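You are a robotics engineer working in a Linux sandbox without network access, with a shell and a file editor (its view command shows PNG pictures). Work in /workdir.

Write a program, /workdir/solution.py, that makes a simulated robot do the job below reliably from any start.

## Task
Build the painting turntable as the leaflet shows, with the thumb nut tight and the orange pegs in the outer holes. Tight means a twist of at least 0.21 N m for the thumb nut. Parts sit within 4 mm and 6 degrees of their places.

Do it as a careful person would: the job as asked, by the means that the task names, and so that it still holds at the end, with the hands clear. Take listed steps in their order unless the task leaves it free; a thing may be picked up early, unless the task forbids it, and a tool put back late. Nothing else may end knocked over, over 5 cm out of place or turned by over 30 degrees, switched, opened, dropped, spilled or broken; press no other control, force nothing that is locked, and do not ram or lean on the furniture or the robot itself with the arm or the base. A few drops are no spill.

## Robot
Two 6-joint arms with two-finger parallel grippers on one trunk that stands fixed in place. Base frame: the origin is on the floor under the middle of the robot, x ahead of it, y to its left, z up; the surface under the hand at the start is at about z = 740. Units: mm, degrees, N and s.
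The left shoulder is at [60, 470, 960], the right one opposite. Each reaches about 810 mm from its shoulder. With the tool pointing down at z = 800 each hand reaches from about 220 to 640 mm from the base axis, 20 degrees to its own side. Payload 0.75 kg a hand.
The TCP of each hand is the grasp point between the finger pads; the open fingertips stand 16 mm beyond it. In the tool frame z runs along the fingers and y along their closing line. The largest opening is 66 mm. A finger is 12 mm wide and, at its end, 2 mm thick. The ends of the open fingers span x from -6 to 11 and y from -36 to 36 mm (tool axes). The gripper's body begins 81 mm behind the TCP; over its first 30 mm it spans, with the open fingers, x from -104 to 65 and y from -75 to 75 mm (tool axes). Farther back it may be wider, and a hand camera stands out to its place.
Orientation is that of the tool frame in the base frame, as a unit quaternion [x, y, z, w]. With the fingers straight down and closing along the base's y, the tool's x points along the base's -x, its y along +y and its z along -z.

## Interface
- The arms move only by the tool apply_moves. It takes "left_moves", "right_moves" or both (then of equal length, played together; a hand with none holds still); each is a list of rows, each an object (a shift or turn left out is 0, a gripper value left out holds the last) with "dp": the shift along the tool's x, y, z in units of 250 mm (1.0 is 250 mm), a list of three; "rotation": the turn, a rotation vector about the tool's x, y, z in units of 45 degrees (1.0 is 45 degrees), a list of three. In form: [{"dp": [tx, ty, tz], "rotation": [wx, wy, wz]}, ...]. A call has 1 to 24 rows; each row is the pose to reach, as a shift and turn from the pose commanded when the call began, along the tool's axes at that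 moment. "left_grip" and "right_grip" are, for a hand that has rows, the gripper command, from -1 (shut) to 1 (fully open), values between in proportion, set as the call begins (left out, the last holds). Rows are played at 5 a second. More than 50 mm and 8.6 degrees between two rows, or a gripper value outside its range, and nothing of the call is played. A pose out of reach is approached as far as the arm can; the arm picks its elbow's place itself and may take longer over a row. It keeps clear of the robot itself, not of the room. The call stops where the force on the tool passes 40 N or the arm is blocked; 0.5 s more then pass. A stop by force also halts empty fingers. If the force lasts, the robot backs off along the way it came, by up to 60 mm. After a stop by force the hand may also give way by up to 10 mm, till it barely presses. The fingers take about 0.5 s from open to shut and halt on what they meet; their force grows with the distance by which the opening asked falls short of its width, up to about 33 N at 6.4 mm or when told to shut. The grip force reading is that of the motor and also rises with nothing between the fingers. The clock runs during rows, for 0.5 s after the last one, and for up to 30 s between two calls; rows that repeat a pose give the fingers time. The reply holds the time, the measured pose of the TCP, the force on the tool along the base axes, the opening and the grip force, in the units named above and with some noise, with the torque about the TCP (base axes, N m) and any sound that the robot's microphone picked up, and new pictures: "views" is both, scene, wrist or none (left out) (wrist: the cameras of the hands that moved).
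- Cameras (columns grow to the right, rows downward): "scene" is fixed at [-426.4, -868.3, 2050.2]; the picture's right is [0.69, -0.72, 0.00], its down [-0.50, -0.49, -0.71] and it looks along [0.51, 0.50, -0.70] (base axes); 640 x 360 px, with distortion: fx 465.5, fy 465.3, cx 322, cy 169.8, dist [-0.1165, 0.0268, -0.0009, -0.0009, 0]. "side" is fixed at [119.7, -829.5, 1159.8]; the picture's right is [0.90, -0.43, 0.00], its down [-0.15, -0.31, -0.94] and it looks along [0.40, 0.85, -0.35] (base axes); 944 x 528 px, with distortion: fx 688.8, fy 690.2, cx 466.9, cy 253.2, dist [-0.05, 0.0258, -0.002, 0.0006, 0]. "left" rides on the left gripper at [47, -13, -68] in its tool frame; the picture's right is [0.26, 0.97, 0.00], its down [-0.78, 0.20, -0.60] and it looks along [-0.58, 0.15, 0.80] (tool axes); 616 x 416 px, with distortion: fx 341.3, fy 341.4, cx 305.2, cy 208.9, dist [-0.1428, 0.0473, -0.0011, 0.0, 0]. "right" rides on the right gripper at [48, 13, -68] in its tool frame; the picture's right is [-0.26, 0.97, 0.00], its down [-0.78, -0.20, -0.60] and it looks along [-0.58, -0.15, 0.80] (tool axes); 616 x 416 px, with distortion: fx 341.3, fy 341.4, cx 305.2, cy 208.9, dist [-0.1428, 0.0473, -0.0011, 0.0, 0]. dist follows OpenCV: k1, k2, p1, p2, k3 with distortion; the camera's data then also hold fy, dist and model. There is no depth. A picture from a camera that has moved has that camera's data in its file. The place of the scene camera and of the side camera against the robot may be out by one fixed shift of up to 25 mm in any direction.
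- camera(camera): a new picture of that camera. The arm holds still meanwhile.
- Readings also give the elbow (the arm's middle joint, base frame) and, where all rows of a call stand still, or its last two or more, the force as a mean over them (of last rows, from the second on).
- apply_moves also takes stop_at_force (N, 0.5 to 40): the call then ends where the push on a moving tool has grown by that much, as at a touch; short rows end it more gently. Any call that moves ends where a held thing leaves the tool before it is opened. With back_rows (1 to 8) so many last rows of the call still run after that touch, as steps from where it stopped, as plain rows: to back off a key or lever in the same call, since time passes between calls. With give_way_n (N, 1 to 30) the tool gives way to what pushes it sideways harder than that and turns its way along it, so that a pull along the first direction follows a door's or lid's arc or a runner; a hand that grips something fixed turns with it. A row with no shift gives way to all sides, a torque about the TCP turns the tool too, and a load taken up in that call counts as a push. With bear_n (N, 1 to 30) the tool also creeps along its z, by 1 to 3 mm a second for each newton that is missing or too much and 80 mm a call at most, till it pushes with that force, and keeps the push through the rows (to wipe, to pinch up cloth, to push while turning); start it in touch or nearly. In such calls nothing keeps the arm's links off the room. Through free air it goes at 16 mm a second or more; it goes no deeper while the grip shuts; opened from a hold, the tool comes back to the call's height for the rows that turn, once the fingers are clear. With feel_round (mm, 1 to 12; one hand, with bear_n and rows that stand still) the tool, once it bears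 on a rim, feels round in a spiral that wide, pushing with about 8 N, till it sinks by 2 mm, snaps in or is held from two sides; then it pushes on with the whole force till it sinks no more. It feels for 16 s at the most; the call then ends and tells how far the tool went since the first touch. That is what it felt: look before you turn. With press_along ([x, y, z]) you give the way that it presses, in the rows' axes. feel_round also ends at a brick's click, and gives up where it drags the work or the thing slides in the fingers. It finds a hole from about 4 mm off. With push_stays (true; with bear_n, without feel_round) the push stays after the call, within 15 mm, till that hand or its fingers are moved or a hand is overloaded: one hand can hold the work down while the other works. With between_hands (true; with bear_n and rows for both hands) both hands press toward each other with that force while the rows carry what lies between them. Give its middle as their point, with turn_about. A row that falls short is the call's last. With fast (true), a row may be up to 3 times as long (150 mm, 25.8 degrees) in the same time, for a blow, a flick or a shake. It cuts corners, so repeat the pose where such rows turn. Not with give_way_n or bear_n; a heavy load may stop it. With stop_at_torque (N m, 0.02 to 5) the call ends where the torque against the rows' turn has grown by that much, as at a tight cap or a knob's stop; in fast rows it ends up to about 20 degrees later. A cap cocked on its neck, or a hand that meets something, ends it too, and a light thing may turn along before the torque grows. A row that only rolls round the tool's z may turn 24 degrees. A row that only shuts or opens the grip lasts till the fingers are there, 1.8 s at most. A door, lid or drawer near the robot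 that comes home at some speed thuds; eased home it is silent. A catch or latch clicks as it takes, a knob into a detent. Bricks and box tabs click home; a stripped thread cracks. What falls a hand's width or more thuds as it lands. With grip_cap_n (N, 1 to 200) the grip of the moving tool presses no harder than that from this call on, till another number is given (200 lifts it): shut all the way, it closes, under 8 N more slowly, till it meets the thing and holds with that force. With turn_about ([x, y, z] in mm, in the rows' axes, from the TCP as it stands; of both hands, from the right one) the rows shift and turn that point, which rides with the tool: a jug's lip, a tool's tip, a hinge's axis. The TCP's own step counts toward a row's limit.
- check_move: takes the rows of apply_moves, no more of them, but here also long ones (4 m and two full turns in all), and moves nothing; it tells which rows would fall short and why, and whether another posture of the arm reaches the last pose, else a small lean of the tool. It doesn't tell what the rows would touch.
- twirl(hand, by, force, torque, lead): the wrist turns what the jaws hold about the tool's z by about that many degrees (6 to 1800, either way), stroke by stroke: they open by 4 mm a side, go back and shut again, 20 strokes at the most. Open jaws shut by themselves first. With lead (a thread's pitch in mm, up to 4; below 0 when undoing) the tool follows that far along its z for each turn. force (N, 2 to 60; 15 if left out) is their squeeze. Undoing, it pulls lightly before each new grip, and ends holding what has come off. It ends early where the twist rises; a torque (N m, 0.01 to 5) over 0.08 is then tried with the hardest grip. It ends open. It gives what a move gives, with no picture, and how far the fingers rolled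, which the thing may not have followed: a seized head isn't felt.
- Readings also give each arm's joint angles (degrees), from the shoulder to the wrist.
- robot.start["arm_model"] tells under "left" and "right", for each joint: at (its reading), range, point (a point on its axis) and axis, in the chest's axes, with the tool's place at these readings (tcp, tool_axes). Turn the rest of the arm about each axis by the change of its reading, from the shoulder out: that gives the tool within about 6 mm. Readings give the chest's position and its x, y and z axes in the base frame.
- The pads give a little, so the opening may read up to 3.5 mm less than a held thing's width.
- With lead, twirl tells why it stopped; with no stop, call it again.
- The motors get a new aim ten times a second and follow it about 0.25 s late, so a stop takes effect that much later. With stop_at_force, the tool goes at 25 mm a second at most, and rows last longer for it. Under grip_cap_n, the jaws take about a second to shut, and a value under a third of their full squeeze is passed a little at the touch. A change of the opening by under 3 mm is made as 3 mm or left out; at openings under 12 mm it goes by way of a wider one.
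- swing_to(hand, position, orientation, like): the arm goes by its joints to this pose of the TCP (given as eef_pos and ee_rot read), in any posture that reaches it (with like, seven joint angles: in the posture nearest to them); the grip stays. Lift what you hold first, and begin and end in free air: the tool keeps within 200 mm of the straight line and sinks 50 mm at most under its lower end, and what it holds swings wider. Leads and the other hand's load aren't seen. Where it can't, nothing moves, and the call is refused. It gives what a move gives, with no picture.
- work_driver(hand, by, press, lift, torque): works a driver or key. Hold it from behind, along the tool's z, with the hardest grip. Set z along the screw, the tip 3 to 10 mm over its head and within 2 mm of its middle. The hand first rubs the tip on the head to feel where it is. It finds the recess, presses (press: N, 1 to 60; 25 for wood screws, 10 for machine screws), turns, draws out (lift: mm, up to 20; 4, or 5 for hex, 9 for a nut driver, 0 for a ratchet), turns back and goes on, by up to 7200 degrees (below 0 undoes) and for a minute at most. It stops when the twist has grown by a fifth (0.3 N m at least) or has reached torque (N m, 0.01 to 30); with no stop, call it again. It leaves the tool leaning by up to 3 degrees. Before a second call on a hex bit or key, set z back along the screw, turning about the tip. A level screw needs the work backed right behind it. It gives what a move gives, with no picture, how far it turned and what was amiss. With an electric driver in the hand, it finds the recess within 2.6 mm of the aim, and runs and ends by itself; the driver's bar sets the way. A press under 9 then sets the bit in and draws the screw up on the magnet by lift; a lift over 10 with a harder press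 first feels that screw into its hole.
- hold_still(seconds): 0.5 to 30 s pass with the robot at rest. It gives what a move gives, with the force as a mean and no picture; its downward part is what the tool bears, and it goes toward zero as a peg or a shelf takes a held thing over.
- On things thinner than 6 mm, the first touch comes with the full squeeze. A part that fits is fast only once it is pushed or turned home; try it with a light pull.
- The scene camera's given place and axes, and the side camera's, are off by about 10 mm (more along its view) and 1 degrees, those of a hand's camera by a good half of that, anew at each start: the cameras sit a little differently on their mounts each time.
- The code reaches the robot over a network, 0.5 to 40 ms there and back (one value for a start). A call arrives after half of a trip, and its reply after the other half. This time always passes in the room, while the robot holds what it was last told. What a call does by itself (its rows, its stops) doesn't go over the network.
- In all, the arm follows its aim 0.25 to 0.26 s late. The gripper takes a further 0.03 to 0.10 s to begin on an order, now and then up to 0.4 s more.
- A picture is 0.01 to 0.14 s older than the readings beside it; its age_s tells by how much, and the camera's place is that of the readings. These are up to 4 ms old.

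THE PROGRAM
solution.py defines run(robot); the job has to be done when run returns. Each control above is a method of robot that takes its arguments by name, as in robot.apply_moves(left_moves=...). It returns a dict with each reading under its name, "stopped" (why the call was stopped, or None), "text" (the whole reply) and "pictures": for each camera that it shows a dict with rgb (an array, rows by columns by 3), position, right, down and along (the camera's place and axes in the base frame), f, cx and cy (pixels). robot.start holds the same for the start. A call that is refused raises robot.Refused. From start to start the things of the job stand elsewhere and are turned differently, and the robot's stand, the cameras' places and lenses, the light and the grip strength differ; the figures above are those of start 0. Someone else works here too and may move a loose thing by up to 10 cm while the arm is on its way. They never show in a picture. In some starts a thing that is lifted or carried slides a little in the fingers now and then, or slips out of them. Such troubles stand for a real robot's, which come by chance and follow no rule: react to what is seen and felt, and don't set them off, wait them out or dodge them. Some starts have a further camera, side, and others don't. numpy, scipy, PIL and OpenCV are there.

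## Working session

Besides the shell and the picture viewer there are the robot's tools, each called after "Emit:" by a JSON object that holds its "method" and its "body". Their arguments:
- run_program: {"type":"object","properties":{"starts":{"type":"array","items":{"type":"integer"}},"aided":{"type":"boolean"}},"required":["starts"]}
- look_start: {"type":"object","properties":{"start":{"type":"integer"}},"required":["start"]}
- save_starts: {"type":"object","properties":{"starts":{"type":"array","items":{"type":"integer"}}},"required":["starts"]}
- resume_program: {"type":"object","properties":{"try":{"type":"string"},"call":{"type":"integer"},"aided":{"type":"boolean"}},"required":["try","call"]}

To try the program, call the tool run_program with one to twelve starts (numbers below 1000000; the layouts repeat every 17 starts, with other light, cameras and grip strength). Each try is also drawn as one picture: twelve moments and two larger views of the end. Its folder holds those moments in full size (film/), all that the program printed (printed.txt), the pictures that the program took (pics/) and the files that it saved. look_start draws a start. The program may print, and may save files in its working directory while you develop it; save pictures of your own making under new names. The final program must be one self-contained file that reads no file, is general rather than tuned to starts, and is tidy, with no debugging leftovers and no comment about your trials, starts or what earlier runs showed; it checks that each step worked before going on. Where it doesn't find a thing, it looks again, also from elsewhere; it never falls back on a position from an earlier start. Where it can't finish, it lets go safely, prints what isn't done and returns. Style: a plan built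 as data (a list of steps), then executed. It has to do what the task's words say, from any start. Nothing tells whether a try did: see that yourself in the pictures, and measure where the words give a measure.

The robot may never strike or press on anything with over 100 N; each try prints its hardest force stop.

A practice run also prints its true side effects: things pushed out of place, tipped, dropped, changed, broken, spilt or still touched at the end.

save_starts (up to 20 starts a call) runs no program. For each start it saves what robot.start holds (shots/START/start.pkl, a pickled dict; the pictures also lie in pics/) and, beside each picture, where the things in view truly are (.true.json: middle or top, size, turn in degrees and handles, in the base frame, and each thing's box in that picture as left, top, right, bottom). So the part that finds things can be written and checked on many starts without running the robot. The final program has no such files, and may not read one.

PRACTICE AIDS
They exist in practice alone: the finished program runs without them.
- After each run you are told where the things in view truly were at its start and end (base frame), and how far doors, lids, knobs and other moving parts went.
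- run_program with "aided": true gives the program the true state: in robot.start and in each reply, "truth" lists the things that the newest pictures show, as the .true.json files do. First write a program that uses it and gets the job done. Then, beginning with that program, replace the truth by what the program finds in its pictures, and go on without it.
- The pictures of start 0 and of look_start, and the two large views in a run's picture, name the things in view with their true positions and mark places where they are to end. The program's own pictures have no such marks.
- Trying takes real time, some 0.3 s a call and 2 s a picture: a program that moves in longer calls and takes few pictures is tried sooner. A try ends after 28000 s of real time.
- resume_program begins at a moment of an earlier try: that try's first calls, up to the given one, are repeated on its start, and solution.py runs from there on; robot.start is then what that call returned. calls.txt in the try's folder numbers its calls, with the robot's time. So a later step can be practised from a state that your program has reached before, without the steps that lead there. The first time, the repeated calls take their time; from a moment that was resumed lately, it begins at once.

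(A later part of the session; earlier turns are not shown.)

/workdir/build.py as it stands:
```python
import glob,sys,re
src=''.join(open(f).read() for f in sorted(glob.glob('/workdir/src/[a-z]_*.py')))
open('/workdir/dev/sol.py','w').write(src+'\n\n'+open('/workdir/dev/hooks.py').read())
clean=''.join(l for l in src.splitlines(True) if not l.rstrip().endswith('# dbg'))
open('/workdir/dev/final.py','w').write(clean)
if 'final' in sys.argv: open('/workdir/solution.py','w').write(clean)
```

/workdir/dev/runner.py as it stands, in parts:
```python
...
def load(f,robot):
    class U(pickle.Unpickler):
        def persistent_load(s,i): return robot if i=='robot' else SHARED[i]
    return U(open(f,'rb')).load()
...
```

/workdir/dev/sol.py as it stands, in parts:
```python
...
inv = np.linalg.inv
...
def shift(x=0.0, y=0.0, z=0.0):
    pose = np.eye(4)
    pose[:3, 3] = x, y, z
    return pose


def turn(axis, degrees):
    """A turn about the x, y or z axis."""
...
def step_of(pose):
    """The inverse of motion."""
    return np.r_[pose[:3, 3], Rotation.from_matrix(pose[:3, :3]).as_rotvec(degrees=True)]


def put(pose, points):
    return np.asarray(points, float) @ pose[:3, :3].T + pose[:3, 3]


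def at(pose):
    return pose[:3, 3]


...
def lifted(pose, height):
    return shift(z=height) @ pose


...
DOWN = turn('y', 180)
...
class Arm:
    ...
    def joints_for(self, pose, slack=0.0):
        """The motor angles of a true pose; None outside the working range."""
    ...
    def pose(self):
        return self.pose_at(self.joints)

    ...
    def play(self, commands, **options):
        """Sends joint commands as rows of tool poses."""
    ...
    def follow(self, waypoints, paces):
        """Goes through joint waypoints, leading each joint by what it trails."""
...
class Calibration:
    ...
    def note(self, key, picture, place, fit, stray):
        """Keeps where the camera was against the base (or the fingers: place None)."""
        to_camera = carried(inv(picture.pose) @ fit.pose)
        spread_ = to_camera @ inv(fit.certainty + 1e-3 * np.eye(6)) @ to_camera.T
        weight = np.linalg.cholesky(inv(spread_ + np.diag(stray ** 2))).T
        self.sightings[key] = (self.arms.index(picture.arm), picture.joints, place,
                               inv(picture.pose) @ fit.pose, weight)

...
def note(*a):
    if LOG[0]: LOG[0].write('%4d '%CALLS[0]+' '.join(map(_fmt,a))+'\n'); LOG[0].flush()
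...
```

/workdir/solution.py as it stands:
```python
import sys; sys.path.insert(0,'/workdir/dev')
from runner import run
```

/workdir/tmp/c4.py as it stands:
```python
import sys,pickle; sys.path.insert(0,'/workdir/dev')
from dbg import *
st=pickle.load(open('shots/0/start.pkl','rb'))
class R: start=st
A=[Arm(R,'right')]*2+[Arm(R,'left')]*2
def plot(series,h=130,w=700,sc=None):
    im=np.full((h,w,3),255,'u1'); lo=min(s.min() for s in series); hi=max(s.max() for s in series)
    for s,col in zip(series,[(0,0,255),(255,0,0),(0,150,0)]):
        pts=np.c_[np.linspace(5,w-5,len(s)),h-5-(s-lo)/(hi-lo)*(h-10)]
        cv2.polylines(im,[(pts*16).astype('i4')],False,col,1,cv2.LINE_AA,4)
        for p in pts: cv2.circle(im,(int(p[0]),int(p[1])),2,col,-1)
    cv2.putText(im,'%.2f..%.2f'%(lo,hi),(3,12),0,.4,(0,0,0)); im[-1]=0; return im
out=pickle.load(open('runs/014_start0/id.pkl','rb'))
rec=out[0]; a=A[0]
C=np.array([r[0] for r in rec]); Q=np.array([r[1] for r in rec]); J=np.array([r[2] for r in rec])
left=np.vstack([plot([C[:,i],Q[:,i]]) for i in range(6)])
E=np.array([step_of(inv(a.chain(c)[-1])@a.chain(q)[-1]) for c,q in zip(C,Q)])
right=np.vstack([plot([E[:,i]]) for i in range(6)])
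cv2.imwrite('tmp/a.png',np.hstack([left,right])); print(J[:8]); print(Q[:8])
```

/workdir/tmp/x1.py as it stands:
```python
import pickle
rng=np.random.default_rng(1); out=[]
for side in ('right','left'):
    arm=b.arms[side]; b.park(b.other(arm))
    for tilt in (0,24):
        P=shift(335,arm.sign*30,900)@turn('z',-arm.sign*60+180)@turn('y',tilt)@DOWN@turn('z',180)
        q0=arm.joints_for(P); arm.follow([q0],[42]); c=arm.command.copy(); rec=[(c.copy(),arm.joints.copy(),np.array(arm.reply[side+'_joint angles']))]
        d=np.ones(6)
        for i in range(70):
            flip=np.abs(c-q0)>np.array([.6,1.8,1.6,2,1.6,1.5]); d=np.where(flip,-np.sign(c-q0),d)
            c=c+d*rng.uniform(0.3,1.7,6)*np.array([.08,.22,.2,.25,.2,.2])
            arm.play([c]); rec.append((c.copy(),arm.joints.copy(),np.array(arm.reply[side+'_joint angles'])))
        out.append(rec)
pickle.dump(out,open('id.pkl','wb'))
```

```bash
cd /workdir; cat runs/015_start0/log.txt runs/015_start1/log.txt | cut -c1-220
```

```text
  13 zero mean [ 0.05  0.09  0.    0.    0.01  0.   -0.02  0.    0.    0.    0.72] sd [0.07 0.05 0.07 0.   0.03 0.   0.04 0.   0.   0.   0.04]
  13    z [0.  0.1 0.1 0.2 0.  0.  0.  0.  0.  0.  0.  0. ]
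  13    x [0.  0.1 0.2 0.2 0.3 0.3 0.4 0.4 0.5 0.5 0.6 0.5]
  25 tiny mean [ 0.03  0.05 -0.02  0.    0.01  0.   -0.01  0.   -0.01  0.    0.73] sd [0.04 0.05 0.04 0.   0.03 0.   0.03 0.   0.03 0.   0.04]
  25    z [ 0.   0.   0.   0.  -0.1 -0.1 -0.1 -0.1 -0.2 -0.2 -0.2 -0.2]
  25    x [0.  0.  0.  0.1 0.1 0.1 0.2 0.2 0.2 0.2 0.3 0.3]
  41 0.3 mean [ 0.16  0.15 -0.08 -0.01  0.03  0.   -0.04  0.   -0.01 -0.02  0.73] sd [0.17 0.25 0.27 0.02 0.05 0.   0.06 0.   0.06 0.05 0.06]
  41    z [ 0.   0.   0.   0.1 -0.9 -0.8 -0.8 -0.8 -0.9 -0.9 -0.9 -0.7 -0.7 -1.  -1.1 -1.2]
  41    x [0.  0.4 0.7 0.7 1.2 1.5 1.6 1.6 1.7 1.7 1.7 1.8 1.8 1.8 2.2 2.4]
  57 0.3 x4 mean [ 0.01  0.03 -0.31  0.    0.02  0.    0.02  0.   -0.04  0.    1.32] sd [0.15 0.18 0.14 0.   0.04 0.   0.05 0.   0.07 0.   0.04]
  57    z [ 0.  -0.2 -0.6 -0.7 -1.  -1.4 -1.7 -1.9 -2.2 -2.7 -2.9 -3.2 -3.5 -3.7 -4.  -4.7]
  57    x [ 0.   0.   0.3  0.4  0.4  0.2  0.3  0.2  0.1 -0.1 -0.2  0.1  0.3  0.3  0.2  0.2]
  73 1.0 mean [ 0.05  0.05 -0.97  0.    0.07  0.    0.08  0.   -0.15  0.    0.73] sd [0.21 0.41 0.67 0.   0.07 0.   0.1  0.   0.12 0.   0.04]
  73    z [  0.   -1.   -1.2  -1.5  -2.7  -2.9  -4.7  -5.2  -7.   -8.4  -8.6  -9.  -10.8 -12.9 -13.3 -14.6]
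  73    x [0.  0.2 0.3 0.5 0.5 0.8 0.7 0.9 0.9 0.5 0.5 0.8 1.  0.7 0.9 0.7]
  89 1.0 x4 mean [ 0.01  0.01 -1.05  0.    0.07  0.    0.09  0.   -0.15  0.    1.32] sd [0.26 0.46 0.79 0.   0.07 0.   0.11 0.   0.13 0.   0.04]
  89    z [  0.   -2.4  -3.6  -3.9  -4.1  -5.3  -5.9  -6.8  -8.1 -10.3 -10.7 -11.3 -14.  -14.3 -15.5 -15.7]
  89    x [ 0.   0.   0.  -0.1  0.2  0.4  0.4  0.3 -0.1 -0.6 -0.4 -0.4 -0.5 -0.5 -0.4  0.2]
 105 1.0 stop mean [-0.02 -0.05 -1.    0.    0.07  0.    0.07  0.   -0.13  0.    0.72] sd [0.21 0.38 0.69 0.   0.07 0.   0.1  0.   0.11 0.   0.04]
 105    z [  0.   -1.8  -2.   -3.6  -5.   -5.2  -6.8  -7.3  -7.5  -8.1  -9.5 -10.6 -13.1 -13.3 -14.5 -15. ]
 105    x [ 0.  -0.5 -0.2 -0.3 -0.3 -0.3 -0.2  0.   0.   0.2  0.4  0.1 -0.2 -0.1 -0.2 -0.3]
 106 up mean [nan nan nan nan nan nan nan nan nan nan nan] sd [nan nan nan nan nan nan nan nan nan nan nan]
 106    z [0.]
 106    x [0.]
 107 down mean [nan nan nan nan nan nan nan nan nan nan nan] sd [nan nan nan nan nan nan nan nan nan nan nan]
 107    z [0.]
 107    x [0.]
 119 1.0 ramp mean [ 0.01  0.   -0.82  0.    0.04  0.    0.1   0.   -0.15  0.    1.72] sd [0.28 0.42 0.71 0.   0.09 0.   0.11 0.   0.12 0.   0.04]
 119    z [ 0.  -0.3 -0.7 -2.7 -2.9 -3.4 -4.4 -5.1 -5.5 -6.1 -6.5 -9. ]
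 119    x [0.  0.3 0.7 0.2 0.3 0.6 0.2 0.2 0.2 0.4 0.3 0.1]
 131 1.0 giveway mean [ 0.15  0.23 -0.83  0.    0.09  0.    0.02  0.   -0.15  0.    0.73] sd [0.21 0.17 0.45 0.   0.08 0.   0.04 0.   0.05 0.   0.04]
 131    z [ 0.  -0.5 -2.  -2.1 -2.9 -3.6 -5.  -5.2 -6.2 -7.1 -7.7 -9.1]
 131    x [0.  0.2 0.4 0.7 0.8 0.8 1.4 1.6 1.3 1.3 1.4 1.6]
 143 3.0 mean [ 0.08  0.1  -3.01  0.    0.25  0.    0.15  0.   -0.43  0.    0.72] sd [0.39 0.52 1.01 0.   0.12 0.   0.15 0.   0.11 0.   0.04]
 143    z [  0.   -2.2  -4.3  -9.1 -12.5 -16.8 -18.1 -20.5 -23.6 -26.8 -30.8 -33.1]
 143    x [0.  0.7 1.1 0.6 0.6 0.6 1.1 1.4 1.  0.5 0.8 0.9]
 155 zero mean [-0.05 -0.08 -0.17  0.    0.01  0.    0.02  0.    0.    0.    0.72] sd [0.14 0.04 0.07 0.   0.03 0.   0.04 0.   0.   0.   0.04]
 155    z [ 0.  -0.2 -0.5 -0.7 -0.9 -1.1 -1.3 -1.5 -1.5 -1.6 -1.8 -1.9]
 155    x [ 0.   0.   0.  -0.1 -0.1 -0.5 -0.5 -0.6 -0.4 -0.5 -0.5 -0.5]
  13 zero mean [-0.05 -0.04 -0.14  0.01  0.01  0.    0.01  0.    0.    0.    0.73] sd [0.08 0.06 0.06 0.03 0.03 0.   0.03 0.   0.   0.   0.04]
  13    z [ 0.  -0.2 -0.3 -0.4 -0.5 -0.7 -0.8 -0.9 -1.2 -1.3 -1.4 -1.5]
  13    x [ 0.  -0.1 -0.1  0.  -0.1 -0.1 -0.1 -0.2 -0.4 -0.4 -0.5 -0.5]
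  25 tiny mean [ 0.    0.02 -0.08  0.    0.01  0.    0.01  0.   -0.01  0.    0.72] sd [0.06 0.06 0.07 0.   0.03 0.   0.03 0.   0.03 0.   0.04]
  25    z [ 0.  -0.2 -0.3 -0.4 -0.5 -0.6 -0.7 -0.6 -0.6 -0.7 -0.8 -0.9]
  25    x [ 0.   0.1  0.   0.   0.   0.  -0.1  0.   0.   0.   0.   0. ]
  41 0.3 mean [-0.01  0.03 -0.22  0.    0.01  0.    0.03  0.   -0.05  0.    0.72] sd [0.2  0.23 0.23 0.   0.02 0.   0.06 0.   0.07 0.   0.04]
  41    z [ 0.  -0.1 -0.4 -0.5 -0.6 -0.8 -0.9 -1.  -1.2 -1.3 -1.5 -1.7 -2.7 -3.1 -3.2 -3.3]
  41    x [ 0.   0.   0.   0.  -0.1 -0.1 -0.1  0.5  0.5  0.4  0.6  0.4  0.2  0.1  0.1 -0.2]
  57 0.3 x4 mean [-0.04  0.01 -0.25  0.01  0.01  0.    0.02  0.   -0.03  0.    1.32] sd [0.1  0.17 0.17 0.02 0.03 0.   0.04 0.   0.06 0.   0.04]
  57    z [ 0.  -0.2 -0.4 -0.8 -0.9 -1.1 -1.9 -2.2 -2.6 -2.7 -2.9 -3.  -3.1 -3.3 -3.5 -3.8]
  57    x [ 0.  -0.1  0.   0.   0.  -0.1  0.1  0.  -0.1 -0.2 -0.2 -0.2 -0.3 -0.3 -0.4 -0.6]
  73 1.0 mean [ 0.06  0.09 -0.86  0.    0.06  0.    0.07  0.   -0.15  0.    0.72] sd [0.26 0.32 0.5  0.   0.06 0.   0.08 0.   0.1  0.   0.04]
  73    z [  0.   -0.1  -0.6  -1.4  -2.9  -3.1  -4.   -5.3  -6.2  -6.3  -7.6  -8.9  -9.8 -11.5 -11.8 -12.9]
  73    x [ 0.  -0.1  0.5  0.6  0.5  0.4  0.5  0.4  0.2  0.7  0.4  0.5  0.4  0.6  0.5  0.9]
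  89 1.0 x4 mean [-0.03  0.   -0.93  0.    0.06  0.    0.07  0.   -0.13  0.    1.32] sd [0.18 0.39 0.54 0.   0.06 0.   0.1  0.   0.11 0.   0.04]
  89    z [  0.   -0.4  -1.7  -2.2  -3.7  -5.3  -5.6  -6.3  -7.9  -8.2  -8.8 -10.5 -10.9 -12.5 -12.9 -14. ]
  89    x [ 0.  -0.1 -0.2  0.  -0.2 -0.3 -0.3  0.  -0.2 -0.2 -0.3 -0.3 -0.4  0.  -0.1 -0.4]
 105 1.0 stop mean [ 0.01  0.   -1.05  0.    0.08  0.    0.06  0.   -0.14  0.    0.72] sd [0.34 0.37 0.53 0.   0.07 0.   0.11 0.   0.1  0.   0.04]
 105    z [  0.   -1.6  -3.1  -3.3  -3.6  -5.4  -6.3  -7.9  -8.4  -9.5 -10.4 -11.9 -12.8 -13.2 -15.  -15.8]
 105    x [ 0.   0.3 -0.3 -0.4 -0.1 -0.1  0.3  0.3  0.2  0.7  0.2  0.4  0.6  0.8  0.2  0.1]
 106 up mean [nan nan nan nan nan nan nan nan nan nan nan] sd [nan nan nan nan nan nan nan nan nan nan nan]
 106    z [0.]
 106    x [0.]
 107 down mean [nan nan nan nan nan nan nan nan nan nan nan] sd [nan nan nan nan nan nan nan nan nan nan nan]
 107    z [0.]
 107    x [0.]
 119 1.0 ramp mean [ 0.03  0.04 -0.53  0.    0.01  0.    0.07  0.   -0.14  0.    1.74] sd [0.18 0.32 0.36 0.   0.03 0.   0.1  0.   0.06 0.   0.06]
 119    z [ 0.  -0.3 -0.5 -0.8 -2.  -3.3 -3.6 -3.9 -4.2 -4.7 -5.1 -5.8]
 119    x [ 0.   0.1  0.2  0.4  0.3 -0.1  0.   0.1  0.1  0.4  0.4  0.3]
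 131 1.0 giveway mean [ 0.11  0.15 -0.93  0.    0.09  0.    0.03  0.   -0.12  0.    0.72] sd [0.28 0.18 0.46 0.   0.07 0.   0.04 0.   0.09 0.   0.04]
 131    z [  0.   -1.   -1.8  -2.6  -4.1  -4.7  -5.3  -5.6  -7.3  -7.6  -8.7 -10.2]
 131    x [ 0.  -0.1  0.1  0.   0.5  0.1  0.6  0.8  0.9  1.   0.8  1.2]
 143 3.0 mean [ 0.04  0.05 -2.99  0.    0.27  0.    0.11  0.   -0.36  0.    0.72] sd [0.15 0.3  0.39 0.   0.06 0.   0.12 0.   0.11 0.04 0.04]
 143    z [  0.   -3.3  -6.5  -9.4 -12.5 -15.3 -18.5 -22.1 -24.3 -26.9 -29.5 -32.9]
 143    x [0.  0.1 0.  0.2 0.4 0.4 0.2 0.2 0.4 0.6 0.6 0.4]
 155 zero mean [-0.06 -0.08 -0.16  0.    0.01  0.    0.02  0.    0.   -0.01  0.72] sd [0.08 0.1  0.08 0.   0.03 0.   0.04 0.   0.   0.03 0.04]
 155    z [ 0.  -0.2 -0.3 -0.5 -0.7 -1.  -1.2 -1.3 -1.5 -1.5 -1.7 -1.8]
 155    x [ 0.  -0.1  0.  -0.1 -0.1 -0.3 -0.4 -0.4 -0.5 -0.6 -0.6 -0.7]
```

```bash
cd /workdir; cat > tmp/x3.py <<'E'
rng=np.random.default_rng(0)
arm=b.arms['right']
for tilt,xy in ((0,(335,-30)),(30,(435,60))):
  P=shift(*xy,900)@turn('z',60+180)@turn('y',tilt)@DOWN@turn('z',180)
  q0=arm.joints_for(P); arm.follow([q0],[42]); down=(arm.joints_for(lifted(P,-1))-q0); note('q',q0,'down',down)
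  def go(tag,lead,shares,n=12):
    out=[]; dq=[]
    for i in range(n+1):
        T=shift(*rng.uniform(-1.5,1.5,3))@P; q=arm.joints_for(T)
        arm.play([q-lead*s for s in shares]); out.append(np.r_[put(arm.pose,[0,0,30])-put(T,[0,0,30]),step_of(arm.pose@inv(T))[3:]]); dq.append(arm.joints-q)
    out=np.array(out)[1:]; dq=np.array(dq)[1:]; rad=turn('z',q0[0])[:3,:3]
    note('%-22s'%tag,'sd rad/tan/z',(out[:,:3]@rad).std(0).round(2),'rot',out[:,3:].std(0).round(2),'dq mean',dq.mean(0).round(2),'sd',dq.std(0).round(2))
  sg=np.where(down>=0,1,-1)
  L=sg*np.array([.6,2.2,1.2,1.2,1.2,1.2])
  go('none',L*0,[0])
  go('step',L,[1,1,0])
  go('step long',L,[1,1,1,0,0,0])
  go('ramp2',L,[1,1,.5,0])
  go('ramp4',L,[1,1,.75,.5,.25,0])
  go('ramp4 big',L*1.6,[1,1,.75,.5,.25,0])
  go('ramp8',L,[1,1,.875,.75,.625,.5,.375,.25,.125,0])
  go('dither',L*.7,[1,1,-.7,-.7,.45,.45,-.25,-.25,.1,.1,0])
E
echo '{"script":"/workdir/tmp/x3.py"}' > dev/cfg.json; python3 build.py
```

```text
(no output)
```

Emit:
{"method": "run_program", "body": {"starts": [0,1,2]}}

```text
start 0: the program crashed; ended at 268 s after 172 calls; force stops 0; side effects: none; picture: runs/016_start0/film.png
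truly, at the start (base frame, mm): 
truly, at the end (base frame, mm): 
Traceback (most recent call last):
  File "/workdir/dev/runner.py", line 37, in run
    exec(open(cfg['script']).read(),dict(vars(sol),b=b,robot=robot,save=save)); return
    ~~~~^^^^^^^^^^^^^^^^^^^^^^^^^^^^^^^^^^^^^^^^^^^^^^^^^^^^^^^^^^^^^^^^^^^^^^
  File "<string>", line 20, in <module>
  File "<string>", line 10, in go
  File "/workdir/dev/sol.py", line 195, in play
    self.read(self.robot.apply_moves(**{self.side + '_moves': rows}, **extra))
              ~~~~~~~~~~~~~~~~~~~~~~^^^^^^^^^^^^^^^^^^^^^^^^^^^^^^^^^^^^^^^^^
  File "/workdir/dev/runner.py", line 12, in g
    sol.CALLS[0]+=1; r=f(**k)
                       ~^^^^^
Refused: row 1 steps farther than a row can; nothing moved

start 1: the program crashed; ended at 268 s after 172 calls; force stops 0; side effects: none; picture: runs/016_start1/film.png
truly, at the start (base frame, mm): 
truly, at the end (base frame, mm): 
Traceback (most recent call last):
  File "/workdir/dev/runner.py", line 37, in run
    exec(open(cfg['script']).read(),dict(vars(sol),b=b,robot=robot,save=save)); return
    ~~~~^^^^^^^^^^^^^^^^^^^^^^^^^^^^^^^^^^^^^^^^^^^^^^^^^^^^^^^^^^^^^^^^^^^^^^
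  File "<string>", line 20, in <module>
  File "<string>", line 10, in go
  File "/workdir/dev/sol.py", line 195, in play
    self.read(self.robot.apply_moves(**{self.side + '_moves': rows}, **extra))
              ~~~~~~~~~~~~~~~~~~~~~~^^^^^^^^^^^^^^^^^^^^^^^^^^^^^^^^^^^^^^^^^
  File "/workdir/dev/runner.py", line 12, in g
    sol.CALLS[0]+=1; r=f(**k)
                       ~^^^^^
Refused: row 1 steps farther than a row can; nothing moved

start 2: the program crashed; ended at 266 s after 172 calls; force stops 0; side effects: none; picture: runs/016_start2/film.png
truly, at the start (base frame, mm): 
truly, at the end (base frame, mm): 
Traceback (most recent call last):
  File "/workdir/dev/runner.py", line 37, in run
    exec(open(cfg['script']).read(),dict(vars(sol),b=b,robot=robot,save=save)); return
    ~~~~^^^^^^^^^^^^^^^^^^^^^^^^^^^^^^^^^^^^^^^^^^^^^^^^^^^^^^^^^^^^^^^^^^^^^^
  File "<string>", line 20, in <module>
  File "<string>", line 10, in go
  File "/workdir/dev/sol.py", line 195, in play
    self.read(self.robot.apply_moves(**{self.side + '_moves': rows}, **extra))
              ~~~~~~~~~~~~~~~~~~~~~~^^^^^^^^^^^^^^^^^^^^^^^^^^^^^^^^^^^^^^^^^
  File "/workdir/dev/runner.py", line 12, in g
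    sol.CALLS[0]+=1; r=f(**k)
                       ~^^^^^
Refused: row 1 steps farther than a row can; nothing moved
```

```bash
cd /workdir; cat runs/016_start*/log.txt | cut -c1-220
```

```text
   1 q [57.98 36.53 66.18 -0.   77.29 -2.02] down [ 0.    0.05  0.11 -0.   -0.16 -0.  ]
  14 none                   sd rad/tan/z [0.95 0.98 1.19] rot [0.08 0.05 0.  ] dq mean [ 0.15 -0.    0.11 -0.31 -0.14 -0.04] sd [0.11 0.23 0.37 0.04 0.2  0.11]
  27 step                   sd rad/tan/z [1.45 1.04 0.9 ] rot [0.17 0.13 0.16] dq mean [-0.18 -0.26 -0.74  0.04  0.43  0.19] sd [0.1  0.3  0.56 0.14 0.31 0.23]
  40 step long              sd rad/tan/z [0.89 0.84 1.63] rot [0.16 0.15 0.1 ] dq mean [-0.19 -0.38 -0.6  -0.01  0.37  0.16] sd [0.12 0.21 0.48 0.16 0.36 0.2 ]
  53 ramp2                  sd rad/tan/z [0.62 0.8  1.01] rot [0.15 0.1  0.07] dq mean [-0.14 -0.44 -0.44  0.04  0.23  0.14] sd [0.1  0.19 0.29 0.11 0.22 0.12]
  66 ramp4                  sd rad/tan/z [0.49 0.66 0.77] rot [0.18 0.09 0.15] dq mean [-0.14 -0.32 -0.66  0.01  0.34  0.29] sd [0.09 0.18 0.3  0.1  0.28 0.14]
  79 ramp4 big              sd rad/tan/z [0.68 0.81 1.23] rot [0.11 0.05 0.09] dq mean [-0.1  -0.4  -0.51 -0.02  0.26  0.29] sd [0.1  0.18 0.37 0.07 0.29 0.13]
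  92 ramp8                  sd rad/tan/z [0.76 0.82 1.3 ] rot [0.25 0.15 0.13] dq mean [-0.09 -0.44 -0.31 -0.07  0.13  0.29] sd [0.09 0.24 0.3  0.1  0.26 0.14]
 105 dither                 sd rad/tan/z [1.38 1.31 1.82] rot [0.3  0.15 0.12] dq mean [ 0.05  0.37 -0.09 -0.19  0.31  0.03] sd [0.14 0.22 0.48 0.11 0.37 0.19]
 106 q [53.75 45.35 55.33  4.1  49.54 -8.08] down [ 0.    0.05  0.1   0.01 -0.15 -0.01]
 119 none                   sd rad/tan/z [0.79 0.93 1.6 ] rot [0.1  0.09 0.06] dq mean [-0.08  0.23 -0.39 -0.46  0.43  0.27] sd [0.09 0.23 0.32 0.09 0.13 0.15]
 132 step                   sd rad/tan/z [1.5  1.33 2.2 ] rot [0.21 0.16 0.1 ] dq mean [-0.08 -0.17 -0.6  -0.31  0.46  0.32] sd [0.15 0.37 0.65 0.2  0.31 0.24]
 145 step long              sd rad/tan/z [1.   1.5  1.33] rot [0.14 0.14 0.11] dq mean [-0.16 -0.54 -0.09 -0.24  0.25  0.21] sd [0.16 0.32 0.52 0.22 0.3  0.18]
 158 ramp2                  sd rad/tan/z [0.75 1.09 1.67] rot [0.21 0.12 0.14] dq mean [-0.08 -0.24 -0.57 -0.32  0.45  0.29] sd [0.13 0.29 0.45 0.24 0.32 0.31]
 171 ramp4                  sd rad/tan/z [0.9  0.7  1.62] rot [0.21 0.12 0.17] dq mean [-0.13 -0.2  -0.49 -0.27  0.28  0.16] sd [0.07 0.19 0.4  0.16 0.3  0.2 ]
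   1 q [57.99 36.48 66.25 -0.   77.28 -2.01] down [ 0.    0.05  0.11 -0.   -0.16 -0.  ]
  14 none                   sd rad/tan/z [1.06 1.05 1.23] rot [0.11 0.09 0.04] dq mean [-0.05 -0.08  0.01  0.02  0.1  -0.24] sd [0.11 0.18 0.31 0.04 0.17 0.12]
  27 step                   sd rad/tan/z [1.14 0.67 1.03] rot [0.16 0.1  0.12] dq mean [-0.15 -0.61 -0.3   0.12  0.13  0.1 ] sd [0.07 0.25 0.43 0.04 0.23 0.11]
  40 step long              sd rad/tan/z [0.81 0.94 0.93] rot [0.09 0.08 0.04] dq mean [-0.1  -0.56 -0.38  0.08  0.25  0.12] sd [0.09 0.15 0.38 0.09 0.26 0.07]
  53 ramp2                  sd rad/tan/z [0.73 0.52 0.82] rot [0.17 0.1  0.07] dq mean [-0.05 -0.66 -0.22  0.03  0.13  0.18] sd [0.07 0.21 0.36 0.09 0.27 0.08]
  66 ramp4                  sd rad/tan/z [0.48 0.64 1.  ] rot [0.18 0.13 0.1 ] dq mean [-0.19 -0.57 -0.29  0.16  0.17  0.1 ] sd [0.08 0.16 0.22 0.1  0.24 0.11]
  79 ramp4 big              sd rad/tan/z [0.41 0.49 0.63] rot [0.12 0.13 0.15] dq mean [-0.1  -0.66 -0.25  0.06  0.13  0.21] sd [0.1  0.13 0.17 0.12 0.16 0.21]
  92 ramp8                  sd rad/tan/z [0.63 0.35 0.97] rot [0.16 0.1  0.12] dq mean [-0.13 -0.56 -0.27  0.02  0.13  0.13] sd [0.07 0.16 0.24 0.1  0.17 0.08]
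 105 dither                 sd rad/tan/z [0.67 0.63 1.42] rot [0.19 0.13 0.09] dq mean [ 0.03  0.44 -0.06 -0.13  0.13 -0.04] sd [0.08 0.19 0.16 0.12 0.2  0.11]
 106 q [53.76 45.29 55.42  4.1  49.51 -8.07] down [ 0.    0.05  0.1   0.01 -0.15 -0.01]
 119 none                   sd rad/tan/z [0.95 1.02 1.91] rot [0.2  0.14 0.02] dq mean [ 0.01  0.06  0.17 -0.14 -0.05  0.11] sd [0.11 0.27 0.35 0.08 0.19 0.15]
 132 step                   sd rad/tan/z [0.49 1.14 1.35] rot [0.19 0.17 0.13] dq mean [-0.06 -0.48 -0.3  -0.23  0.38  0.21] sd [0.14 0.22 0.44 0.25 0.41 0.27]
 145 step long              sd rad/tan/z [1.34 0.88 1.44] rot [0.24 0.09 0.1 ] dq mean [-0.04 -0.37 -0.29 -0.15  0.35  0.24] sd [0.1  0.25 0.55 0.17 0.35 0.17]
 158 ramp2                  sd rad/tan/z [0.69 1.11 1.61] rot [0.13 0.14 0.12] dq mean [ 0.   -0.44 -0.16 -0.3   0.1   0.27] sd [0.14 0.15 0.36 0.23 0.29 0.19]
 171 ramp4                  sd rad/tan/z [0.49 0.75 1.33] rot [0.16 0.17 0.09] dq mean [-0.1  -0.47 -0.13 -0.19  0.05  0.04] sd [0.09 0.22 0.38 0.23 0.31 0.2 ]
   1 q [57.99 36.46 66.28 -0.   77.26 -2.01] down [ 0.    0.05  0.11 -0.   -0.16  0.  ]
  14 none                   sd rad/tan/z [0.83 0.79 0.97] rot [0.09 0.06 0.05] dq mean [-0.01 -0.09  0.09 -0.09 -0.06 -0.02] sd [0.09 0.15 0.25 0.02 0.15 0.11]
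  27 step                   sd rad/tan/z [1.08 1.02 1.33] rot [0.17 0.15 0.11] dq mean [-0.23 -0.78  0.    0.13 -0.03 -0.14] sd [0.14 0.29 0.46 0.12 0.32 0.15]
  40 step long              sd rad/tan/z [1.03 1.38 2.07] rot [0.2  0.18 0.17] dq mean [-0.18 -0.42 -0.37 -0.    0.18 -0.13] sd [0.16 0.26 0.33 0.1  0.26 0.22]
  53 ramp2                  sd rad/tan/z [1.08 0.94 1.04] rot [0.14 0.13 0.2 ] dq mean [-0.25 -0.77  0.01  0.11 -0.03 -0.3 ] sd [0.09 0.35 0.56 0.1  0.36 0.21]
  66 ramp4                  sd rad/tan/z [0.68 0.71 1.39] rot [0.17 0.12 0.12] dq mean [-0.14 -0.62 -0.09  0.04 -0.02 -0.08] sd [0.07 0.14 0.29 0.09 0.25 0.14]
  79 ramp4 big              sd rad/tan/z [0.76 0.52 1.35] rot [0.16 0.12 0.09] dq mean [-0.14 -0.74 -0.13  0.09  0.04 -0.07] sd [0.09 0.17 0.24 0.1  0.28 0.17]
  92 ramp8                  sd rad/tan/z [0.76 0.42 1.37] rot [0.14 0.16 0.13] dq mean [-0.17 -0.71 -0.01  0.07 -0.07 -0.13] sd [0.07 0.1  0.28 0.12 0.23 0.17]
 105 dither                 sd rad/tan/z [1.38 0.81 1.98] rot [0.18 0.12 0.09] dq mean [-0.05  0.16  0.34 -0.12 -0.12  0.06] sd [0.11 0.29 0.43 0.12 0.25 0.17]
 106 q [53.75 45.27 55.46  4.1  49.49 -8.08] down [ 0.    0.05  0.1   0.01 -0.15 -0.01]
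 119 none                   sd rad/tan/z [1.   1.05 1.15] rot [0.03 0.06 0.04] dq mean [-0.09 -0.33  0.28  0.04 -0.12 -0.  ] sd [0.11 0.32 0.44 0.09 0.17 0.18]
 132 step                   sd rad/tan/z [1.01 1.52 1.61] rot [0.22 0.13 0.08] dq mean [ 0.01 -0.61 -0.19 -0.42  0.26  0.47] sd [0.16 0.24 0.45 0.16 0.35 0.25]
 145 step long              sd rad/tan/z [0.73 1.31 2.22] rot [0.24 0.2  0.07] dq mean [-0.02 -0.53 -0.18 -0.25  0.21  0.31] sd [0.14 0.4  0.51 0.21 0.37 0.25]
 158 ramp2                  sd rad/tan/z [0.67 0.95 1.22] rot [0.11 0.1  0.11] dq mean [-0.12 -0.48 -0.13 -0.22 -0.05  0.13] sd [0.1  0.22 0.37 0.18 0.25 0.21]
 171 ramp4                  sd rad/tan/z [0.82 1.08 1.49] rot [0.21 0.21 0.11] dq mean [-0.16 -0.64  0.08 -0.21 -0.02  0.15] sd [0.12 0.23 0.31 0.16 0.3  0.21]
```

```bash
cd /workdir; cat > tmp/x3.py <<'E'
rng=np.random.default_rng(0)
arm=b.arms['right']
P=shift(335,-30,900)@turn('z',60+180)@DOWN@turn('z',180)
q0=arm.joints_for(P); arm.follow([q0],[42]); down=(arm.joints_for(lifted(P,-1))-q0); note('q',q0,'down',down)
def go(tag,lead,shares,offs,**o):
    out=[]; dq=[]
    for d in [offs[0]]+list(offs):
        T=shift(*d)@P; q=arm.joints_for(T)
        arm.play([q-lead*s for s in shares],**o); out.append(np.r_[at(arm.pose)-at(P),step_of(arm.pose@inv(P))[3:]]); dq.append(arm.joints-q)
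    out=np.array(out)[1:]; dq=np.array(dq)[1:]
    note(tag,'sd',(out[:,:3]-offs).std(0),out[:,3:].std(0),'dq sd',dq.std(0))
    for i in range(3): note('   ',out[:,i].round(1))
sg=np.where(down>=0,1,-1)
L=sg*np.array([.6,2.2,1.2,1.2,1.2,1.2]); S=[1,1,.75,.5,.25,0]
go('same',L,S,np.zeros((20,3)))
go('sweep',L,S,np.arange(24)[:,None]*np.array([.25,.25,.25]))
go('same hold',L,S+[0]*8,np.zeros((14,3)))
go('same slow',L,[1,1]+list(np.linspace(1,0,20)),np.zeros((14,3)))
go('same stop',L,S,np.zeros((14,3)),stop_at_force=35)
go('same give',L,S,np.zeros((14,3)),give_way_n=30)
E
echo '{"script":"/workdir/tmp/x3.py"}' > dev/cfg.json; python3 build.py
```

```text
(no output)
```

Emit:
{"method": "run_program", "body": {"starts": [0,1]}}

```text
start 0: the program ran to its end; ended at 275 s after 107 calls; force stops 0; side effects: none; picture: runs/017_start0/film.png
truly, at the start (base frame, mm): 
truly, at the end (base frame, mm):

start 1: the program ran to its end; ended at 274 s after 107 calls; force stops 0; side effects: none; picture: runs/017_start1/film.png
truly, at the start (base frame, mm): 
truly, at the end (base frame, mm):
```

```bash
cd /workdir; cat runs/017_start*/log.txt | cut -c1-220
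```

```text
   1 q [57.98 36.53 66.18 -0.   77.29 -2.02] down [ 0.    0.05  0.11 -0.   -0.16 -0.  ]
  22 same sd [0.54 0.65 0.99] [0.17 0.12 0.13] dq sd [0.07 0.19 0.29 0.1  0.22 0.14]
  22     [2.4 2.2 2.6 2.6 2.  2.1 1.9 1.9 2.1 1.8 2.5 2.5 2.2 1.8 3.3 1.6 2.5 1.7 2.4 0.5]
  22     [ 0.1  2.   0.4  0.2  1.5  1.1  1.3 -0.1  0.9  0.5  1.8  1.7  1.9  1.1  1.7  1.4  1.8  0.7  0.3  0.8]
  22     [6.3 7.  5.  5.4 6.8 4.9 4.4 3.8 5.3 5.  6.  5.6 6.5 7.9 6.7 6.5 6.3 5.9 6.8 6.9]
  47 sweep sd [0.73 0.93 1.48] [0.17 0.15 0.14] dq sd [0.09 0.18 0.36 0.09 0.25 0.17]
  47     [1.4 2.1 2.5 3.1 4.7 3.3 4.4 3.8 4.1 2.8 4.1 5.1 4.8 5.4 4.6 5.3 5.9 7.1 5.9 5.8 5.9 6.6 6.  7.1]
  47     [0.7 1.8 1.8 1.3 2.2 1.3 1.7 2.  1.7 2.6 3.2 3.5 4.3 3.8 4.3 3.8 2.5 3.5 4.  2.2 4.5 5.7 5.6 4.7]
  47     [ 3.2  7.7  6.9  5.9  5.8  7.3  6.2  7.7  8.2  7.4  8.3 10.1  9.5  9.7  9.9  8.2  5.1  8.   9.   7.6  9.  11.9 10.9 10.2]
  62 same hold sd [0.54 0.58 1.02] [0.18 0.11 0.13] dq sd [0.06 0.15 0.29 0.08 0.26 0.14]
  62     [2.  0.9 1.9 2.  0.6 1.7 1.1 1.6 1.9 1.1 0.9 1.1 2.5 2. ]
  62     [-0.8 -1.4  0.5  0.1  0.4  0.3 -0.1  1.1  0.4 -0.  -0.3 -0.4 -0.2 -0. ]
  62     [2.8 1.3 4.9 3.7 4.4 4.6 3.9 5.5 3.8 3.9 2.5 4.3 3.3 3.8]
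  77 same slow sd [0.73 0.66 0.91] [0.2  0.16 0.17] dq sd [0.08 0.16 0.23 0.13 0.2  0.16]
  77     [2.1 2.  1.6 1.2 1.9 1.1 2.9 3.1 1.8 1.6 0.5 2.1 1.5 0.5]
  77     [-1.  -0.4 -0.3  0.1  0.7  0.6 -0.4 -0.5  0.3  0.4 -1.   0.9 -0.5 -1.3]
  77     [2.8 5.7 3.9 4.1 4.7 4.4 4.2 4.7 4.2 5.2 3.9 5.2 5.8 2.6]
  92 same stop sd [0.53 0.69 0.94] [0.17 0.1  0.18] dq sd [0.09 0.14 0.19 0.07 0.19 0.17]
  92     [1.5 1.  1.6 1.1 1.  2.2 1.4 1.9 2.1 2.5 1.6 2.  1.5 2.8]
  92     [ 0.6  1.3  1.1 -0.3  0.4  0.5  0.5  0.9  0.9 -0.5 -0.2 -0.5  1.5 -0.7]
  92     [3.9 5.1 5.5 3.9 2.7 5.5 6.1 5.5 5.4 6.2 4.  4.9 4.5 4.7]
 107 same give sd [0.22 0.18 0.55] [0.08 0.1  0.12] dq sd [0.03 0.07 0.09 0.07 0.11 0.12]
 107     [2.4 2.4 2.4 2.3 2.1 2.6 2.1 2.5 2.8 2.2 2.4 2.5 2.5 2.9]
 107     [-0.5 -0.7 -0.6 -0.5 -0.6 -0.8 -1.2 -0.5 -0.7 -0.6 -0.7 -0.8 -0.9 -0.6]
 107     [5.  4.8 4.5 4.6 4.8 5.6 3.7 5.5 5.  4.  5.3 5.3 4.3 5.4]
   1 q [57.99 36.48 66.25 -0.   77.28 -2.01] down [ 0.    0.05  0.11 -0.   -0.16 -0.  ]
  22 same sd [0.59 0.56 0.73] [0.1  0.12 0.12] dq sd [0.07 0.17 0.24 0.08 0.17 0.14]
  22     [2.1 1.9 2.2 2.6 2.7 2.4 1.5 1.5 2.  1.2 2.5 1.3 1.  1.3 1.5 1.2 2.4 2.1 1.2 0.6]
  22     [ 0.6  1.1  1.2  0.3  1.8  0.8  0.5  0.9  0.8  1.1  0.4  0.1  1.  -0.  -0.1  0.5  1.7  0.4  1.2  1.9]
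  22     [5.7 7.1 7.3 6.5 5.9 6.8 7.1 6.3 6.1 4.7 6.8 7.7 6.5 7.3 6.5 6.1 7.  5.2 7.1 6.8]
  47 sweep sd [0.55 0.62 0.65] [0.09 0.1  0.13] dq sd [0.05 0.15 0.33 0.08 0.23 0.13]
  47     [2.8 1.8 2.6 3.  3.  2.6 3.5 3.1 3.3 3.6 4.5 5.  4.5 4.8 4.8 5.2 5.  5.9 5.1 6.3 6.1 7.5 6.3 6.2]
  47     [1.2 1.7 0.9 1.4 2.8 2.6 2.3 2.  2.9 2.5 3.3 4.1 3.7 4.1 4.1 3.9 3.8 4.4 4.1 4.9 5.2 4.7 5.  5.8]
  47     [ 7.4  7.4  6.7  7.9  8.3  9.2  8.   8.3  9.6 10.3  8.5  9.8  9.2 10.1  9.7 10.6 10.6 10.8 10.6 10.8 10.6 10.9 11.7 12.5]
  62 same hold sd [0.47 0.33 0.71] [0.12 0.09 0.13] dq sd [0.08 0.12 0.16 0.1  0.16 0.19]
  62     [1.2 1.2 2.1 1.6 1.6 0.7 1.7 0.8 0.7 1.5 1.7 0.4 1.5 1. ]
  62     [-0.5  0.  -0.2 -0.3 -0.6  0.  -0.1  0.5 -0.3 -0.8 -0.5 -0.5 -0.7 -0.4]
  62     [5.4 4.2 5.1 4.8 5.1 5.1 5.7 4.4 3.4 5.1 5.7 5.3 3.6 5.6]
  77 same slow sd [0.45 0.62 1.29] [0.22 0.17 0.09] dq sd [0.06 0.12 0.17 0.11 0.2  0.1 ]
  77     [0.3 0.4 0.3 1.1 0.4 1.1 0.3 0.9 1.4 1.7 1.1 1.2 1.3 0.7]
  77     [-1.  -0.3 -1.7 -0.4 -0.5 -1.1 -1.4 -0.1 -0.9 -0.1  0.   0.4  0.2 -1.2]
  77     [3.  4.9 2.8 5.8 3.8 2.8 2.9 5.2 4.  6.2 5.3 6.2 5.9 3.4]
  92 same stop sd [0.41 0.35 0.55] [0.19 0.11 0.19] dq sd [0.06 0.16 0.23 0.08 0.27 0.18]
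  92     [1.8 2.2 2.  1.9 2.  1.9 1.9 2.2 1.9 1.8 0.8 1.1 1.9 1.1]
  92     [ 0.3  0.4  0.1  0.   0.1 -0.5 -0.  -0.8 -0.6  0.  -0.   0.2 -0.5  0. ]
  92     [5.8 6.2 6.3 6.  6.  4.7 4.4 6.  5.6 5.9 5.9 6.4 5.9 5.4]
 107 same give sd [0.36 0.25 0.36] [0.14 0.07 0.13] dq sd [0.06 0.09 0.12 0.11 0.14 0.1 ]
 107     [1.1 2.3 1.7 1.9 2.  1.3 1.4 2.1 1.3 1.4 1.3 1.5 1.4 2. ]
 107     [ 0.3 -0.2 -0.3 -0.3  0.1  0.1  0.3 -0.1 -0.   0.3  0.1  0.4 -0.1  0.5]
 107     [6.1 6.7 6.4 5.5 5.9 5.5 6.1 6.1 6.4 6.4 6.7 6.5 6.1 6.1]
```

```bash
cd /workdir; sed -i 's/arm.play(\[c\])/arm.play([c],give_way_n=30)/; s/for tilt in (0,24)/for tilt in (0,)/' tmp/x1.py; echo '{"script":"/workdir/tmp/x1.py"}' > dev/cfg.json
```

```text
(no output)
```

Emit:
{"method": "run_program", "body": {"starts": [0,1]}}

```text
start 0: the program ran to its end; ended at 115 s after 144 calls; force stops 0; side effects: none; picture: runs/018_start0/film.png
truly, at the start (base frame, mm): 
truly, at the end (base frame, mm):

start 1: the program ran to its end; ended at 115 s after 144 calls; force stops 0; side effects: none; picture: runs/018_start1/film.png
truly, at the start (base frame, mm): 
truly, at the end (base frame, mm):
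```

```bash
cd /workdir; cat >> tmp/c4.py <<'E'
cols=[]
for f,k in (('018_start0',0),('018_start1',1)):
    rec=pickle.load(open(f'runs/{f}/id.pkl','rb'))[k]
    C=np.array([r[0] for r in rec]); J=np.array([r[2] for r in rec])[:,[0,1,3,4,5,6]]*([-1,1,1,-1,1,-1] if k else 1)
    cols.append(np.vstack([plot([C[:,i],J[:,i]]) for i in range(6)]))
cv2.imwrite('tmp/a.png',np.hstack(cols))
E
python3 tmp/c4.py >/dev/null
```

```text
(no output)
```

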